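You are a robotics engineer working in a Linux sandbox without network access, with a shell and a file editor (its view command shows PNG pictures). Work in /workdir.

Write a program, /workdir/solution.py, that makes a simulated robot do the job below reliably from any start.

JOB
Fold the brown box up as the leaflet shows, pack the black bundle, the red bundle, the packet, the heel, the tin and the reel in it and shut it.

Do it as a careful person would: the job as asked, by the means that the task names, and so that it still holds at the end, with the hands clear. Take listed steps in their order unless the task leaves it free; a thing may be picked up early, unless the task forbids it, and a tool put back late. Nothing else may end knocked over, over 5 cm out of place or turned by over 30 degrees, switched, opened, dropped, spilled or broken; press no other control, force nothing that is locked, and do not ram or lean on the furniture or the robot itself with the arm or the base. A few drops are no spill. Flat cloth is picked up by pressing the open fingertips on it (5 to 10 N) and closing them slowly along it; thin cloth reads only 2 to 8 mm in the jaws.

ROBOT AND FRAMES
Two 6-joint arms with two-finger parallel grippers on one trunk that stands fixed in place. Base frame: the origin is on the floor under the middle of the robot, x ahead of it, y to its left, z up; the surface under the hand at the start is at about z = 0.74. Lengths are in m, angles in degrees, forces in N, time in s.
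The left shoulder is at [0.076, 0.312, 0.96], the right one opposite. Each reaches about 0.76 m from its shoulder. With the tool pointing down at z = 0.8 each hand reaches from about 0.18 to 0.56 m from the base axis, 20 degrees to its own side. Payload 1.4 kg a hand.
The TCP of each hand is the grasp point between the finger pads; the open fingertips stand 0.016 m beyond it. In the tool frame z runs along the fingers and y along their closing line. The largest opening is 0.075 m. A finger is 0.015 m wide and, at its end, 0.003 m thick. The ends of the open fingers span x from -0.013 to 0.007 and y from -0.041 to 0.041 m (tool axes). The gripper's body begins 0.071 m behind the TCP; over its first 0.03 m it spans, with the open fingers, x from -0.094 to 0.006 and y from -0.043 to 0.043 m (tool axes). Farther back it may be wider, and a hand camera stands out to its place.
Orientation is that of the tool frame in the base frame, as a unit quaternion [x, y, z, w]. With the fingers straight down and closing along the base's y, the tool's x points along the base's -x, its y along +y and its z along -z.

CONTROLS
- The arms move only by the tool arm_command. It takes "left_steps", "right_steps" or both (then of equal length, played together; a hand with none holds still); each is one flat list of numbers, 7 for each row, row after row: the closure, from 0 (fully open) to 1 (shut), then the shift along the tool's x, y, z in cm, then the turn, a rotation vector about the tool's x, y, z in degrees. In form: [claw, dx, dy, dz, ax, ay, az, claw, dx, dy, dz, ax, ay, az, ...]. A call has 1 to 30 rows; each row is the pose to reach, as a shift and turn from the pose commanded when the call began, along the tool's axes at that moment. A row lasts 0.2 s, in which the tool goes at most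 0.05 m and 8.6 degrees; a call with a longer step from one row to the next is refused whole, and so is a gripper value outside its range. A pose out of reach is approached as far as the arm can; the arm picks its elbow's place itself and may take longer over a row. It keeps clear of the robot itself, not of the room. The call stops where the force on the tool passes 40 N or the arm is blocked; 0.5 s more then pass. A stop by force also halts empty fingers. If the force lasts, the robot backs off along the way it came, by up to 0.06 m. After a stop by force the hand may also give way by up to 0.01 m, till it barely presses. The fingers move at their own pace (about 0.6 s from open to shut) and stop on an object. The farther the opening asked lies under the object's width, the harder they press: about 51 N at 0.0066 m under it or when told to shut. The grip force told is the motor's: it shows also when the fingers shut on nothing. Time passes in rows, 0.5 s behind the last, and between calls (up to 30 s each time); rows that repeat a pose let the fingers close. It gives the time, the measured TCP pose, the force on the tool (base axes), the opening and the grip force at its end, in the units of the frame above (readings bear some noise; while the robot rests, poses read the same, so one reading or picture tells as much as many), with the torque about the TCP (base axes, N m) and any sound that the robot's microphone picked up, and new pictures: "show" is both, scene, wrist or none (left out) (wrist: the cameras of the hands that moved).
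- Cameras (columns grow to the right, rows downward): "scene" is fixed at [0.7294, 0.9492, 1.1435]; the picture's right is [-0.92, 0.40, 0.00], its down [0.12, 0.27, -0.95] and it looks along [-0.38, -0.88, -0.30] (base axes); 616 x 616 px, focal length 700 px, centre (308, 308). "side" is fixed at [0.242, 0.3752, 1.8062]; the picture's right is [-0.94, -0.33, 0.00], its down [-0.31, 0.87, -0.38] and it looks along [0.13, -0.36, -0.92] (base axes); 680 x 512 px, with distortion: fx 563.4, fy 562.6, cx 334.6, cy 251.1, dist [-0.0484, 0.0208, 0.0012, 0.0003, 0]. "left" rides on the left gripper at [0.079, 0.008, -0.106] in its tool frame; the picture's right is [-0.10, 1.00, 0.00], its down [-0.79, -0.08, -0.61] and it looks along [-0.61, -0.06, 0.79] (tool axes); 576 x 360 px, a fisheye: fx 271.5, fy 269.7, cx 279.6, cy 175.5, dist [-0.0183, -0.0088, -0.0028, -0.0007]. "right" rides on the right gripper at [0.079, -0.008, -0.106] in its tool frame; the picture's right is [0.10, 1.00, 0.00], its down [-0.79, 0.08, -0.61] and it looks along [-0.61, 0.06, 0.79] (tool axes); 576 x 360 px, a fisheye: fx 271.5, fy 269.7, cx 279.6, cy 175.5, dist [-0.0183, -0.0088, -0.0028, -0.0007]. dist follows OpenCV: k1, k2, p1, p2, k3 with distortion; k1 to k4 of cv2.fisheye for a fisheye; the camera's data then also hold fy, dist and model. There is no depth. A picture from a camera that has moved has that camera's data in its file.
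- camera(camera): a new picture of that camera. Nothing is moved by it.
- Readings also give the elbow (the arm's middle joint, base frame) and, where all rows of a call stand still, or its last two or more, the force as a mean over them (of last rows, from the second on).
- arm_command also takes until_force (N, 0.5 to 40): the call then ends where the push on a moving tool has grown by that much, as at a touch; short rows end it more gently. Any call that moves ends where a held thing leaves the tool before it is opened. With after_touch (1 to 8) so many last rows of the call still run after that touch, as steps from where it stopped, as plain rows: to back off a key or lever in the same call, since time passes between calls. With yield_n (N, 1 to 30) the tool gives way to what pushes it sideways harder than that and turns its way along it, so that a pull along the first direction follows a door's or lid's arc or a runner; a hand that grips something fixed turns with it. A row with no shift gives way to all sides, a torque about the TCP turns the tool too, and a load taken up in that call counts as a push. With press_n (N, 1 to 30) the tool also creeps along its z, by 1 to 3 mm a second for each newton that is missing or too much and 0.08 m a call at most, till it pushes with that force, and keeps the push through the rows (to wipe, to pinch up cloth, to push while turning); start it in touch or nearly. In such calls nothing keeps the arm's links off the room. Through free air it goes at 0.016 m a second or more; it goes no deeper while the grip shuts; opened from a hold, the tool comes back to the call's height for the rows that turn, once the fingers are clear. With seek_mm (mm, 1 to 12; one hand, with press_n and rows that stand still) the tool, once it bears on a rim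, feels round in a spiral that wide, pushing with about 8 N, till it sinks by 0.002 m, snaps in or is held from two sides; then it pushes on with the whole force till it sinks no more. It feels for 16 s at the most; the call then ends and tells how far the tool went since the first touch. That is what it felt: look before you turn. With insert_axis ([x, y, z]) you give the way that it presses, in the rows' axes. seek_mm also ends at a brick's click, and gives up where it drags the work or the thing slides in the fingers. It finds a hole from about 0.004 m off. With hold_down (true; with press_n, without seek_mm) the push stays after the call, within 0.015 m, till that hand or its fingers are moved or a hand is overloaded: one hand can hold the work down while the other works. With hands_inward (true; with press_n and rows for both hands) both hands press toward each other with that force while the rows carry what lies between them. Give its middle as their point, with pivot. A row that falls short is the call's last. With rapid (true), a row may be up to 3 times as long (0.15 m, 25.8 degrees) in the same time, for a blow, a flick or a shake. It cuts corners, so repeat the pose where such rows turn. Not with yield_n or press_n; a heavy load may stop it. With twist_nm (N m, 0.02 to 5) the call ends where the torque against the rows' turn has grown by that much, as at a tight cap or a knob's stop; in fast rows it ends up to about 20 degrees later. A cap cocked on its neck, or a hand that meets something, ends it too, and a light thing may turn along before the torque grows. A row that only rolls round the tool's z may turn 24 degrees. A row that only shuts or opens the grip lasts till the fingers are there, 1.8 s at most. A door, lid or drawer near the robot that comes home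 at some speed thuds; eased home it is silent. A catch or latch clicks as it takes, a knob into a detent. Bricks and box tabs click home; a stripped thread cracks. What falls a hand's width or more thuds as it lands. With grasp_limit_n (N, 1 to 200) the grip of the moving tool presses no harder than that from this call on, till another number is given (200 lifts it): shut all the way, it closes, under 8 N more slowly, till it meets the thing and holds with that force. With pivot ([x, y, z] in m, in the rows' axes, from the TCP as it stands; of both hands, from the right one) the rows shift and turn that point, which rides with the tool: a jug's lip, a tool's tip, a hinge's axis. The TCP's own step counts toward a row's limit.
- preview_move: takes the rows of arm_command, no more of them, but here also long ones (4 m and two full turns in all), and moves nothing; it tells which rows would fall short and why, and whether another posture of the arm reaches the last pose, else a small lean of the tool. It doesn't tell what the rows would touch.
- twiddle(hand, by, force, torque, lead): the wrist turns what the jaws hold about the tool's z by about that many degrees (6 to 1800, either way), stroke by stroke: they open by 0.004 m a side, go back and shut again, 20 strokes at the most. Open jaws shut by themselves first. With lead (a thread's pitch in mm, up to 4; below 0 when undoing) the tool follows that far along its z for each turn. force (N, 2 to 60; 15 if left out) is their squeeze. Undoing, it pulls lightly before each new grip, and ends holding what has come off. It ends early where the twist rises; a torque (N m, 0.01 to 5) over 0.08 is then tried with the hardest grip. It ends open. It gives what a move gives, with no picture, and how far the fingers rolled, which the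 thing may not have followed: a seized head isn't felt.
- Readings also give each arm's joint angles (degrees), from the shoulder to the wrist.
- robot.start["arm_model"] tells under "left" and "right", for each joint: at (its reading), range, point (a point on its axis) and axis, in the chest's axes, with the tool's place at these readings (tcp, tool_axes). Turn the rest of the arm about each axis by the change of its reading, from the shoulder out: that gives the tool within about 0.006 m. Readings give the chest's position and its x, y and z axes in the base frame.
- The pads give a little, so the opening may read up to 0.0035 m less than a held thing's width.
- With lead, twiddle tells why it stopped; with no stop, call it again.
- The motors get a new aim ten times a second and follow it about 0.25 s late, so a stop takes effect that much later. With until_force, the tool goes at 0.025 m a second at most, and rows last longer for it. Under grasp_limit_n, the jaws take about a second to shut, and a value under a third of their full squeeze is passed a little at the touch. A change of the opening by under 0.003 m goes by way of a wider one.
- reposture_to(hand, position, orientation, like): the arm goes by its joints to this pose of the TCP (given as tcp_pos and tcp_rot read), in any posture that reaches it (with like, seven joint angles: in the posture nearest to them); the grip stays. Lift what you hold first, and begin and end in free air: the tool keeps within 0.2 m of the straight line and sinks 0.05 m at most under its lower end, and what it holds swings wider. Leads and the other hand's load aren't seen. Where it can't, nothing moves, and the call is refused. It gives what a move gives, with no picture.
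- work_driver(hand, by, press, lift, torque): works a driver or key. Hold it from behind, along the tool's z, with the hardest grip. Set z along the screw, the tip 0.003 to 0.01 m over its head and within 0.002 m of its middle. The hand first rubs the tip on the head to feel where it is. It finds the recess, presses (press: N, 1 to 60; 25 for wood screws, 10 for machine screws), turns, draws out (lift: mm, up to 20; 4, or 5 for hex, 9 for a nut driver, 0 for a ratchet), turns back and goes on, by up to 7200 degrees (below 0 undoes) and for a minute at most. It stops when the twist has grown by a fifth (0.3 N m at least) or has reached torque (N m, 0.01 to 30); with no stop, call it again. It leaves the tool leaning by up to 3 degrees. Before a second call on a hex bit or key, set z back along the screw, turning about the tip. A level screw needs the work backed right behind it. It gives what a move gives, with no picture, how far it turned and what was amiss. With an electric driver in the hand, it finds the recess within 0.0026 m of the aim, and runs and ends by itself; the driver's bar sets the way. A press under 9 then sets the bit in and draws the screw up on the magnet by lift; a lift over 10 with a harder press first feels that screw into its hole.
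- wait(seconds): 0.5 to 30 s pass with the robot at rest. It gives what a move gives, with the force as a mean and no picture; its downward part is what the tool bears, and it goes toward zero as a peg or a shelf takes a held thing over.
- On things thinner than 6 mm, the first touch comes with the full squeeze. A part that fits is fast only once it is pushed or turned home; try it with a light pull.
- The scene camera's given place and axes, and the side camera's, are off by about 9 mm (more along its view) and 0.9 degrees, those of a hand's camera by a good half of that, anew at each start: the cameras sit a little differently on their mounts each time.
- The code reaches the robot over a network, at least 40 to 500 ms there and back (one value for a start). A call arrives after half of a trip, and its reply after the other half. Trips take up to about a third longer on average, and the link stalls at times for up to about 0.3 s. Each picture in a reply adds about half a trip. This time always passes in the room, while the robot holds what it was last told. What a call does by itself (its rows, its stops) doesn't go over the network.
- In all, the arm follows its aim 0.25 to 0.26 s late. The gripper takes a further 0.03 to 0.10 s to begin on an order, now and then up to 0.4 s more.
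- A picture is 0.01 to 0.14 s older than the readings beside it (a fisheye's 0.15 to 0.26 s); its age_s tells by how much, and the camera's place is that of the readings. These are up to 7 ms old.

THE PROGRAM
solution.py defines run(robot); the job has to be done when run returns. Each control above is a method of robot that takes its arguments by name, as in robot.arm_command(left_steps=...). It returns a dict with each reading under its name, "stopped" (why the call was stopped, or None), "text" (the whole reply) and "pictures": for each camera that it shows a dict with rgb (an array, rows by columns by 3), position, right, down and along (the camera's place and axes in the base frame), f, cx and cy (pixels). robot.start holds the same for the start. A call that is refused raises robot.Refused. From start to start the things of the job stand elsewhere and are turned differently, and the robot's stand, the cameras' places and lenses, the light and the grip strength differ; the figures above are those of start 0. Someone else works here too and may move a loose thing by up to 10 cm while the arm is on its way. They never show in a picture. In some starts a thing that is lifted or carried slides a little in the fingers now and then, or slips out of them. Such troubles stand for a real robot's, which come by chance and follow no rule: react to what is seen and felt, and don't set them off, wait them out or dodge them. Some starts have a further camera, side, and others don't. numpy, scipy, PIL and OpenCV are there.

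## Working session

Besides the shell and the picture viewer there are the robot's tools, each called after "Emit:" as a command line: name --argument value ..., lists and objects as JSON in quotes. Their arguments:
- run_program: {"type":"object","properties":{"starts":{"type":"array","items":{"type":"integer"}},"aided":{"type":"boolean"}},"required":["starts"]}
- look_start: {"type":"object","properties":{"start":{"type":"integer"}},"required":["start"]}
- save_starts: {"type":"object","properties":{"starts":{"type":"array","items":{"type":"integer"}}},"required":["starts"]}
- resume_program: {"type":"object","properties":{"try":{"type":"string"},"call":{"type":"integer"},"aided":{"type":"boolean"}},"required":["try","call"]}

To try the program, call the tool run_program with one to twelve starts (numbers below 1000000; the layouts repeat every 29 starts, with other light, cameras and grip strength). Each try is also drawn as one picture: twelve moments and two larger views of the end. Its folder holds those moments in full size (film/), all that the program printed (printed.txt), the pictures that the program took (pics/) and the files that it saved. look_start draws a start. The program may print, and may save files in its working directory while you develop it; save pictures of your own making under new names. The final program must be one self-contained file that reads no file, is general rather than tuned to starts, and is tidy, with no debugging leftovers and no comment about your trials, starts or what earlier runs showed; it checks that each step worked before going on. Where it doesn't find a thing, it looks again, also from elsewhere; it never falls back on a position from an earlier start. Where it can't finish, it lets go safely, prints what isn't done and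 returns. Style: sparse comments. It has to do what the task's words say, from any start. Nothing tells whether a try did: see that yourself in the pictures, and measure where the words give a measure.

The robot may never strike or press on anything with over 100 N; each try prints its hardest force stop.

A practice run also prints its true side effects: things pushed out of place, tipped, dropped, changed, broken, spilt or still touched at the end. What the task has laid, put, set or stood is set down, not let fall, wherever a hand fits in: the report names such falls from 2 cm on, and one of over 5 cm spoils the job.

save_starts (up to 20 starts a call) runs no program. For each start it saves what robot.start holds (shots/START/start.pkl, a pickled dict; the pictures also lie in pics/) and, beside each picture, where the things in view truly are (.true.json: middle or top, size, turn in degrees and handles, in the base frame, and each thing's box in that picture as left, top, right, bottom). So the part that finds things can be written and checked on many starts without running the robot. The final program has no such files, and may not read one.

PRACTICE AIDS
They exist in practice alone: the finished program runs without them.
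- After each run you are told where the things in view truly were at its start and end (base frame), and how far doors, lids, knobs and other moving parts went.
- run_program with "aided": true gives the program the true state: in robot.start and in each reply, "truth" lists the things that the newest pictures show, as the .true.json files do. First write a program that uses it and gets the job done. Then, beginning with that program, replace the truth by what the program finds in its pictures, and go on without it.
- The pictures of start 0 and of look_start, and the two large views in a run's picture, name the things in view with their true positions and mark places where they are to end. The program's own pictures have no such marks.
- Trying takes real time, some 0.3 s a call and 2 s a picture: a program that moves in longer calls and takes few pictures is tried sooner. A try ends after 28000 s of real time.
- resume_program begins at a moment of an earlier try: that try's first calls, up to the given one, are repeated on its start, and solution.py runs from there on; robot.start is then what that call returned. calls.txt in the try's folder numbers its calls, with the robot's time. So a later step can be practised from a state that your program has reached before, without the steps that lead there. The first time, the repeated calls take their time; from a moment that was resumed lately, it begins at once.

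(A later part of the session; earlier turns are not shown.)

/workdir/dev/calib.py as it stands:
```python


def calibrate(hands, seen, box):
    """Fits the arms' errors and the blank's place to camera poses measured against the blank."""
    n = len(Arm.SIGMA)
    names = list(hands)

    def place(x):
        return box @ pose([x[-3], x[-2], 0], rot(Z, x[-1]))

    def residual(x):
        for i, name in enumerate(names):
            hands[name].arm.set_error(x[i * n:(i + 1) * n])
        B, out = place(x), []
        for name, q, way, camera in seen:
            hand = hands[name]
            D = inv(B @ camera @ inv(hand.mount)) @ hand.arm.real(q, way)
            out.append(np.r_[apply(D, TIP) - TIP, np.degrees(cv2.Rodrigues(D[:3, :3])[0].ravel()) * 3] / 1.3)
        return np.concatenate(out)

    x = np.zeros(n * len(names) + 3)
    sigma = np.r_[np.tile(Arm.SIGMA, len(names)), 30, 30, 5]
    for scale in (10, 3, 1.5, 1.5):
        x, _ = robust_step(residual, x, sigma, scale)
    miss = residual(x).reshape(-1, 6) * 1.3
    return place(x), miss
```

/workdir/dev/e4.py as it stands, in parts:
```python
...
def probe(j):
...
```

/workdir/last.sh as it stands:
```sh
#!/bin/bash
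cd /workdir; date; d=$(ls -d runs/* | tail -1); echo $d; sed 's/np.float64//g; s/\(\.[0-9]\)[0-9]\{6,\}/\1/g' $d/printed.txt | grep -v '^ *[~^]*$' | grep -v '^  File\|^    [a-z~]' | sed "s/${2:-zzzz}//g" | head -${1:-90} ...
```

Emit:
resume_program --try "030_start10" --call 59 --aided true

```text
start 10: the program ran to its end; ended at 508 s after 294 calls; force stops 1, the hardest at 40 N; side effects: none; picture: runs/067_start10/film.png
truly, at the start (base frame, m): brown box middle [0.392, 0.04, 0.741], turned -90.0 degrees; black bundle middle [0.257, 0.29, 0.75], turned 21.0 degrees; brown box inside top [0.393, 0.04, 0.743], turned -90.0 degrees; red bundle middle [0.434, -0.251, 0.75], turned -116.0 degrees; packet middle [0.478, 0.25, 0.751], turned 163.0 degrees; heel middle [0.68, -0.226, 0.751], turned 73.0 degrees; tin middle [0.585, -0.205, 0.75], turned -2.0 degrees; reel middle [0.565, 0.24, 0.755], turned 147.0 degrees; yellow duster middle [0.373, -0.577, 0.74]; pink sock middle [0.64, -0.682, 0.743]; brown box left front ear middle [0.287, 0.172, 0.741], turned to -0.0 degrees (shut 90.0, open 0.0); brown box left side middle [0.392, 0.171, 0.741], turned to 0.0 degrees (shut 90.0, open 0.0)
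truly, at the end (base frame, m): brown box middle [0.34, -0.082, 0.741], turned -43.0 degrees; black bundle middle [0.257, 0.29, 0.75], turned 21.0 degrees; brown box inside top [0.341, -0.081, 0.743], turned -43.0 degrees; red bundle middle [0.434, -0.251, 0.75], turned -116.0 degrees; packet middle [0.478, 0.25, 0.751], turned 163.0 degrees; heel middle [0.68, -0.226, 0.751], turned 73.0 degrees; tin middle [0.585, -0.205, 0.75], turned -2.0 degrees; reel middle [0.565, 0.24, 0.755], turned 147.0 degrees; brown box wall top middle [0.288, -0.138, 0.791], turned to 79.0 degrees (shut 90.0, open 0.0); brown box front wall middle [0.286, -0.14, 0.766], turned to 89.5 degrees (shut 90.0, open 0.0); brown box left lid wing middle [0.362, 0.091, 0.847], turned to 88.9 degrees (shut 90.0, open 0.0); brown box inner wall middle [0.291, -0.135, 0.768], turned to 100.0 degrees (shut 90.0, open 0.0); brown box right side middle [0.418, -0.155, 0.766], turned to 89.4 degrees (shut 90.0, open 0.0); brown box left front ear middle [0.232, -0.084, 0.767], turned to 89.6 degrees (shut 90.0, open 0.0); brown box lid flap middle [0.463, 0.049, 0.914], turned to 69.6 degrees (shut 90.0, open 0.0); brown box lid middle [0.447, 0.031, 0.835], turned to 23.3 degrees (shut 90.0, open 0.0)
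truly, parts that move: brown box left front ear turns from 90 (shut) to 0 (open) degrees: -0 at the start, -1 to 142 on the way, 89.6 at the end; brown box left side turns from 90 (shut) to 0 (open) degrees: 0 at the start, 0 to 91.7 on the way, 88.7 at the end; brown box front wall turns from 90 (shut) to 0 (open) degrees: 0 at the start, 0 to 90.6 on the way, 89.5 at the end; brown box back wall turns from 90 (shut) to 0 (open) degrees: 0 at the start, -0.7 to 85.8 on the way, 36.7 at the end; brown box wall top turns from 90 (shut) to 0 (open) degrees: -0 at the start, -0 to 96.3 on the way, 79 at the end; brown box left back ear turns from 90 (shut) to 0 (open) degrees: -1 at the start, -1 to 168.6 on the way, 89.8 at the end; brown box right side turns from 90 (shut) to 0 (open) degrees: 72.2 at the start, 61.5 to 89.8 on the way, 89.4 at the end; brown box inner wall turns from 90 (shut) to 0 (open) degrees: -0 at the start, -0 to 110.4 on the way, 100 at the end
 17.2 -38.8] [5.3 8.5 0.7] F [-2.1  0.3  0.8] push [-1.9 -0.7 -9.8]
      right off [24.7 17.3 19.8] [ 3.4 -5.8 -0.4] F [0.2 0.2 0.8] push [ 4.7  1.6 -0. ]
(78, 106, 4.5, 10)
#269  [0.349, -0.075, 0.741] -47.0 0 Lbear=89.8 Llwing=88.9 bwall=43.3 Lside=88.7 lid=25.6 walltop=79.0 innerwall=100.0 Rbear=90.3
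      left off [-32.5  19.2 -36.9] [ 5.6  6.8 -0.3] F [-0.1  0.  -1.4] push [-1.4 -0.5 -9.9]
      right off [23.8 14.9 17.4] [ 3.3 -5.3 -0.7] F [0.5 0.  1.2] push [4.3 1.5 0.2]
(81, 102, 4, 10)
#272  [0.349, -0.075, 0.741] -47.0 0 Lbear=89.8 Llwing=88.9 Lside=88.7 bwall=42.9 lid=25.5 walltop=79.0 innerwall=100.0 fwall=89.5
      left off [-28.3  18.6 -33.8] [5.3 6.1 0.1] F [-0.2  0.5 -0.1] push [-1.  -0.3 -9.9]
      right off [17.5  7.5 11.3] [ 1.9 -3.9 -0.7] F [ 0.8 -1.   0.5] push [3.8 1.3 0.1]
#275  [0.348, -0.076, 0.741] -47.0 0 Lbear=89.8 Llwing=88.9 Lside=88.7 Lfear=89.6 bwall=42.7 walltop=79.0 lid=25.4 innerwall=100.0
      left off [-27.5  18.6 -33.6] [5.4 6.  0.2] F [-0.3  0.7 -0.8] push [-1.  -0.3 -9.9]
      right off [0.4 3.1 2.3] [ 0.6 -0.6 -0.4] F [ 0.4 -0.4 -1.6] push [0. 0. 0.]
press 3
#279  [0.348, -0.076, 0.741] -47.0 0 Lbear=89.8 Llwing=88.9 walltop=79.0 innerwall=100.0 Lside=88.7 bwall=42.4 fwall=89.5 lid=25.2
      left off [-27.2  18.5 -33. ] [5.4 5.9 0.2] F [-0.4  1.  -1. ] push [-1.  -0.3 -9.9]
      right off [ -8.5  -9.2 -10.1] [-2.3  1.9 -0.7] F [ 0.3 -0.5  1.6] push [ 0.  0. -3.]
press 8
#282  [0.348, -0.077, 0.741] -47.0 0 innerwall=100.0 walltop=79.0 Lbear=89.8 fwall=89.5 Llwing=88.9 Lside=88.7 Lfear=89.6 bwall=42.3
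      left off [-26.5  18.3 -32.6] [5.3 5.8 0.2] F [-1.1 -0.2 -1.9] push [-1.  -0.3 -9.9]
      right off [-21.2 -22.3 -23.7] [-5.   4.4  0.1] F [-0.9 -0.6  0.9] push [ 0.  0. -8.]
press 16
#285  [0.348, -0.077, 0.741] -47.0 0 innerwall=100.0 fwall=89.5 walltop=79.0 Lfear=89.6 Lbear=89.8 Llwing=88.9 Lside=88.7 bwall=42.3
      left off [-26.5  18.3 -32.6] [5.3 5.8 0.2] F [-0.1 -0.1 -0.8] push [-1.  -0.3 -9.9]
      right off [-44.7 -43.  -41.2] [-9.1  9.1 -1.4] F [ 0.4 -0.7  1.1] push [  0.   0. -16.]
#289 L off [0.34, -0.082, 0.741] -43.0 0 innerwall=100.0 fwall=89.5 walltop=79.0 Lfear=89.6 Lside=88.7 Lbear=89.8 bwall=36.7 Rside=89.4
#293 end [0.34, -0.082, 0.741] -43.0 0 Lbear=89.8 walltop=79.0 lid=23.3 bwall=36.7 Lside=88.7 Llwing=88.9 innerwall=100.0 Rbear=90.3
#297 end back~36 lid~24 [0.34, -0.082, 0.741] -43.0 0 walltop=79.0 Llwing=88.9 fwall=89.5 innerwall=100.0 Rside=89.4 Lfear=89.6 lflap=69.6 Rbear=90.3
```

```bash
cd /workdir && ./last.sh 300 ' \(Lfear\|Rfear\|Rbear\|Lbear\|Rside\|Lside\|innerwall\|walltop\|fwall\)=[0-9.]*' | sed -n '/saved h/,$p'
```

```text
== saved h at call 225
#231  [0.394, -0.004, 0.741] -71.0 0 bwall=24.9 Rlwing=87.6
#235 behind [0.394, -0.004, 0.741] -71.0 0 Llwing=89.0 lid=21.4 lflap=70.0
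(65, 27.8, 2.5, 0, 0)
#238  back~45 [0.367, -0.052, 0.742] -72.0 0 Llwing=89.0 lid=29.5
      left off [-14.1  -2.3  -3.7] [-0.5  3.  -0.7] F [ 2.   0.1 -0.3] push [-2.4 -0.8 -0.1]
      right off [-37.1 -43.4 -38.8] [-9.1  7.9 -0.4] F [-0.7 -1.1  0.1] push [  1.4   0.5 -16. ]
(90, 35.8, 5, 0, 0)
#241  [0.368, -0.044, 0.741] -65.0 0 Llwing=89.0 bwall=74.8 lid=33.6
      left off [-23.6   1.3 -13.4] [ 1.2  4.4 -0.7] F [ 2.3  0.7 -1.3] push [-3.8 -1.3 -2.9]
      right off [-36.6 -43.3 -38.7] [-9.1  7.8 -0.4] F [-2.6 -0.9 -0.1] push [  2.3   0.8 -16. ]
(91, 46, 8, 0, 0.1)
#244  [0.369, -0.042, 0.742] -64.0 0 Llwing=89.0 bwall=85.8
      left off [-28.5   6.7 -23.2] [ 2.8  6.  -0.5] F [2.5 1.6 2.9] push [-4.8 -1.7 -6.2]
      right off [-35.9 -43.5 -38.7] [-9.1  7.7 -0.2] F [-2.4 -1.4 -0.9] push [  2.9   1.  -16. ]
(91, 56, 9, 0, 0.3)
#247  [0.369, -0.042, 0.741] -64.0 0 Llwing=89.0 bwall=84.0
      left off [-22.5   8.8 -19.5] [ 2.6  5.  -0.4] F [1.5 1.3 5.1] push [-3.7 -1.3 -8.1]
      right off [-37.2 -44.  -38.8] [-9.   8.3 -1.1] F [-1.6 -0.3 -1.4] push [  2.2   0.8 -16. ]
#251  [0.358, -0.06, 0.741] -53.0 0 Llwing=89.0 bwall=50.5 lid=27.5
      left off [-17.4  19.2 -25. ] [6.5 3.6 0.7] F [0.5 0.6 0.2] push [-2.3 -0.8 -8.7]
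      right off [-3.6 -5.9 -1.6] [-1.   0.9 -0.7] F [ 1.   0.4 -0.3] push [0. 0. 0.]
(64, 70.1, 0, 9)
#254  [0.351, -0.071, 0.741] -49.0 0 Llwing=89.0 lid=26.9 bwall=47.9
      left off [-27.   12.4 -20. ] [ 4.8  5.3 -0.2] F [-1.   1.1  0.6] push [-2.8 -1.  -8.5]
      right off [-2.8 -1.1 -4.3] [-0.6  0.3  0.3] F [-1.6 -0.7 -0.1] push [0. 0. 0.]
(66, 82.1, 2, 9.5)
#257  [0.351, -0.072, 0.741] -49.0 0 Llwing=89.0 lid=26.8 bwall=47.3
      left off [-27.7  13.  -19.8] [ 4.8  5.5 -0.1] F [-0.9  1.6  0.7] push [-2.7 -0.9 -9. ]
      right off [ 4.1  0.3 -1.8] [-0.4 -1.1  0.3] F [0.6 1.1 2. ] push [ 1.6  0.5 -1.1]
(68, 98, 4, 10)
#260  [0.35, -0.073, 0.741] -48.0 0 Llwing=89.0 lid=26.6 bwall=46.8
      left off [-29.   13.8 -20.9] [4.7 5.9 0.1] F [-1.3  0.3  0.8] push [-2.6 -0.9 -9.6]
      right off [16.1  8.   8.9] [ 1.2 -3.8 -0.3] F [-1.8 -1.1  0.6] push [ 3.6  1.3 -1.1]
(70, 108, 5, 10)
#263  [0.35, -0.073, 0.741] -48.0 0 Llwing=89.0 lid=26.6 bwall=46.6 lflap=69.6
      left off [-28.4  14.1 -20.1] [4.6 5.7 0.3] F [-1.5  1.1  1.2] push [-2.4 -0.8 -9.7]
      right off [22.8 13.3 15.5] [ 2.9 -5.4 -0.7] F [-0.9 -0.3 -0.5] push [ 4.7  1.6 -0.3]
(74, 108, 5, 10)
#266  [0.349, -0.075, 0.741] -47.0 0 Llwing=88.9 bwall=43.7 lid=25.7 lflap=69.6
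      left off [-35.1  17.2 -38.8] [5.3 8.5 0.7] F [-2.1  0.3  0.8] push [-1.9 -0.7 -9.8]
      right off [24.7 17.3 19.8] [ 3.4 -5.8 -0.4] F [0.2 0.2 0.8] push [ 4.7  1.6 -0. ]
(78, 106, 4.5, 10)
#269  [0.349, -0.075, 0.741] -47.0 0 Llwing=88.9 bwall=43.3 lid=25.6
      left off [-32.5  19.2 -36.9] [ 5.6  6.8 -0.3] F [-0.1  0.  -1.4] push [-1.4 -0.5 -9.9]
      right off [23.8 14.9 17.4] [ 3.3 -5.3 -0.7] F [0.5 0.  1.2] push [4.3 1.5 0.2]
(81, 102, 4, 10)
#272  [0.349, -0.075, 0.741] -47.0 0 Llwing=88.9 bwall=42.9 lid=25.5
      left off [-28.3  18.6 -33.8] [5.3 6.1 0.1] F [-0.2  0.5 -0.1] push [-1.  -0.3 -9.9]
      right off [17.5  7.5 11.3] [ 1.9 -3.9 -0.7] F [ 0.8 -1.   0.5] push [3.8 1.3 0.1]
#275  [0.348, -0.076, 0.741] -47.0 0 Llwing=88.9 bwall=42.7 lid=25.4
      left off [-27.5  18.6 -33.6] [5.4 6.  0.2] F [-0.3  0.7 -0.8] push [-1.  -0.3 -9.9]
      right off [0.4 3.1 2.3] [ 0.6 -0.6 -0.4] F [ 0.4 -0.4 -1.6] push [0. 0. 0.]
press 3
#279  [0.348, -0.076, 0.741] -47.0 0 Llwing=88.9 bwall=42.4 lid=25.2
      left off [-27.2  18.5 -33. ] [5.4 5.9 0.2] F [-0.4  1.  -1. ] push [-1.  -0.3 -9.9]
      right off [ -8.5  -9.2 -10.1] [-2.3  1.9 -0.7] F [ 0.3 -0.5  1.6] push [ 0.  0. -3.]
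press 8
#282  [0.348, -0.077, 0.741] -47.0 0 Llwing=88.9 bwall=42.3
      left off [-26.5  18.3 -32.6] [5.3 5.8 0.2] F [-1.1 -0.2 -1.9] push [-1.  -0.3 -9.9]
      right off [-21.2 -22.3 -23.7] [-5.   4.4  0.1] F [-0.9 -0.6  0.9] push [ 0.  0. -8.]
press 16
#285  [0.348, -0.077, 0.741] -47.0 0 Llwing=88.9 bwall=42.3
      left off [-26.5  18.3 -32.6] [5.3 5.8 0.2] F [-0.1 -0.1 -0.8] push [-1.  -0.3 -9.9]
      right off [-44.7 -43.  -41.2] [-9.1  9.1 -1.4] F [ 0.4 -0.7  1.1] push [  0.   0. -16.]
#289 L off [0.34, -0.082, 0.741] -43.0 0 bwall=36.7
#293 end [0.34, -0.082, 0.741] -43.0 0 lid=23.3 bwall=36.7 Llwing=88.9
#297 end back~36 lid~24 [0.34, -0.082, 0.741] -43.0 0 Llwing=88.9 lflap=69.6
```

```bash
cd /workdir
python3 - <<'E'
import pickle,re
P=pickle.load(open('runs/067_start10/probe.pkl','rb'))
print(P[0][1]);print()
for k,t in P:
    print(k,re.findall(r'row (\d)[^;]*?: ([^;]*); short by ([0-9.]+) m and ([0-9.]+)',t))
E
```

```text
left hand would fall short: row 3 (row 3: the arm would meet the robot's body; short by 0.056 m and 0.0 degrees; no clear posture reaches the last pose from here)

(0, 0, 90, 30, 775) [('3', "the arm would meet the robot's body", '0.056', '0.0')]
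(0, 0, 90, 30, 830) [('3', "the arm would meet the robot's body", '0.025', '0.0')]
(0, 0, 90, 200, 790) [('3', "the arm would meet the robot's body", '0.04', '0.0')]
(0, 0, 180, 30, 775) [('3', "the arm would meet the robot's body", '0.019', '0.0')]
(0, 0, 180, 30, 830) [('3', "the arm would meet the robot's body", '0.019', '0.0')]
(0, 0, 180, 200, 790) [('3', "the arm would meet the robot's body", '0.02', '0.0')]
(0, 25, 90, 30, 775) [('3', "the arm would meet the robot's body", '0.054', '0.0')]
(0, 25, 90, 30, 830) [('3', "the arm would meet the robot's body", '0.026', '0.0')]
(0, 25, 90, 200, 790) [('3', "the arm would meet the robot's body", '0.043', '0.0')]
(0, 25, 180, 30, 775) [('3', "the arm would meet the robot's body", '0.019', '0.0')]
(0, 25, 180, 30, 830) [('3', "the arm would meet the robot's body", '0.02', '0.0')]
(0, 25, 180, 200, 790) [('3', "the arm would meet the robot's body", '0.04', '0.0')]
(0, 45, 90, 30, 775) [('3', "the arm would meet the robot's body", '0.056', '0.0')]
(0, 45, 90, 30, 830) [('3', "the arm would meet the robot's body", '0.029', '0.0')]
(0, 45, 90, 200, 790) [('3', "the arm would meet the robot's body", '0.055', '0.0')]
(0, 45, 180, 30, 775) [('3', "the arm would meet the robot's body", '0.111', '0.0')]
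(0, 45, 180, 30, 830) [('3', "the arm would meet the robot's body", '0.019', '0.0')]
(0, 45, 180, 200, 790) [('3', "the arm would meet the robot's body", '0.055', '0.0')]
(20, 0, 90, 30, 775) [('3', "the arm would meet the robot's body", '0.093', '0.0')]
(20, 0, 90, 30, 830) [('3', "the arm would meet the robot's body", '0.036', '0.0')]
(20, 0, 90, 200, 790) [('3', "the arm would meet the robot's body", '0.087', '0.0')]
(20, 0, 180, 30, 775) [('3', "the arm would meet the robot's body", '0.139', '0.0')]
(20, 0, 180, 30, 830) [('3', "the arm would meet the robot's body", '0.028', '0.0')]
(20, 0, 180, 200, 790) [('3', "the arm would meet the robot's body", '0.079', '0.0')]
(20, 25, 90, 30, 775) [('3', "the arm would meet the robot's body", '0.09', '0.0')]
(20, 25, 90, 30, 830) [('3', "the arm would meet the robot's body", '0.041', '0.0')]
(20, 25, 90, 200, 790) [('3', "the arm would meet the robot's body", '0.083', '0.0')]
(20, 25, 180, 30, 775) [('3', "the arm would meet the robot's body", '0.155', '0.0')]
(20, 25, 180, 30, 830) [('3', "the arm would meet the robot's body", '0.03', '0.0')]
(20, 25, 180, 200, 790) [('3', "the arm would meet the robot's body", '0.133', '0.0')]
(20, 45, 90, 30, 775) [('3', "the arm would meet the robot's body", '0.104', '0.0')]
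(20, 45, 90, 30, 830) [('3', "the arm would meet the robot's body", '0.049', '0.0')]
(20, 45, 90, 200, 790) [('3', 'joint 3 at its end (1 is at the shoulder)', '0.116', '0.0')]
(20, 45, 180, 30, 775) [('3', "the arm would meet the robot's body", '0.156', '0.0')]
(20, 45, 180, 30, 830) [('3', "the arm would meet the robot's body", '0.04', '0.0')]
(20, 45, 180, 200, 790) [('3', "the arm would meet the robot's body", '0.156', '0.0')]
(40, 0, 90, 30, 775) [('3', "the arm would meet the robot's body", '0.122', '0.0')]
(40, 0, 90, 30, 830) [('3', "the arm would meet the robot's body", '0.061', '0.0')]
(40, 0, 90, 200, 790) [('3', "the arm would meet the robot's body", '0.116', '0.0')]
(40, 0, 180, 30, 775) [('3', "the arm would meet the robot's body", '0.18', '0.0')]
(40, 0, 180, 30, 830) [('3', "the arm would meet the robot's body", '0.042', '0.0')]
(40, 0, 180, 200, 790) [('3', "the arm would meet the robot's body", '0.181', '0.0')]
(40, 25, 90, 30, 775) [('3', "the arm would meet the robot's body", '0.133', '0.0')]
(40, 25, 90, 30, 830) [('3', "the arm would meet the robot's body", '0.068', '0.0')]
(40, 25, 90, 200, 790) [('3', 'joint 3 at its end (1 is at the shoulder)', '0.167', '0.0')]
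(40, 25, 180, 30, 775) [('3', "the arm would meet the robot's body", '0.18', '0.0')]
(40, 25, 180, 30, 830) [('3', "the arm would meet the robot's body", '0.173', '0.0')]
(40, 25, 180, 200, 790) [('3', "the arm would meet the robot's body", '0.181', '0.0')]
(40, 45, 90, 30, 775) [('3', "the arm would meet the robot's body", '0.158', '0.0')]
(40, 45, 90, 30, 830) [('3', "the arm would meet the robot's body", '0.106', '0.0')]
(40, 45, 90, 200, 790) [('3', 'joint 3 at its end (1 is at the shoulder)', '0.207', '0.0')]
(40, 45, 180, 30, 775) [('3', "the arm would meet the robot's body", '0.18', '0.0')]
(40, 45, 180, 30, 830) [('3', "the arm would meet the robot's body", '0.18', '0.0')]
(40, 45, 180, 200, 790) [('3', "the arm would meet the robot's body", '0.18', '0.0')]
```

```bash
cd /workdir && wc -l dev/*.py && cat mk.sh last.sh
```

```text
    63 dev/box.py
    26 dev/calib.py
    31 dev/cam.py
   236 dev/core.py
   101 dev/dbg.py
    39 dev/dry.py
     5 dev/e1.py
    89 dev/e2.py
    96 dev/e3.py
    64 dev/e4.py
    43 dev/fit0.py
    52 dev/flat.py
    18 dev/geo.py
   453 dev/job.py
   439 dev/job_v63.py
    35 dev/kin.py
    55 dev/lib0.py
    16 dev/mkcal.py
    12 dev/mont.py
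   173 dev/motion.py
    75 dev/off.py
     9 dev/t_lid.py
  2130 total
#!/bin/bash
cd /workdir; cat dev/core.py dev/motion.py dev/flat.py dev/box.py dev/calib.py dev/job.py dev/dbg.py "$@" > solution.py; python3 -c "import ast;ast.parse(open('/workdir/solution.py').read())"
#!/bin/bash
cd /workdir; date; d=$(ls -d runs/* | tail -1); echo $d; sed 's/np.float64//g; s/\(\.[0-9]\)[0-9]\{6,\}/\1/g' $d/printed.txt | grep -v '^ *[~^]*$' | grep -v '^  File\|^    [a-z~]' | sed "s/${2:-zzzz}//g" | head -${1:-90} | cut -c1-200
```

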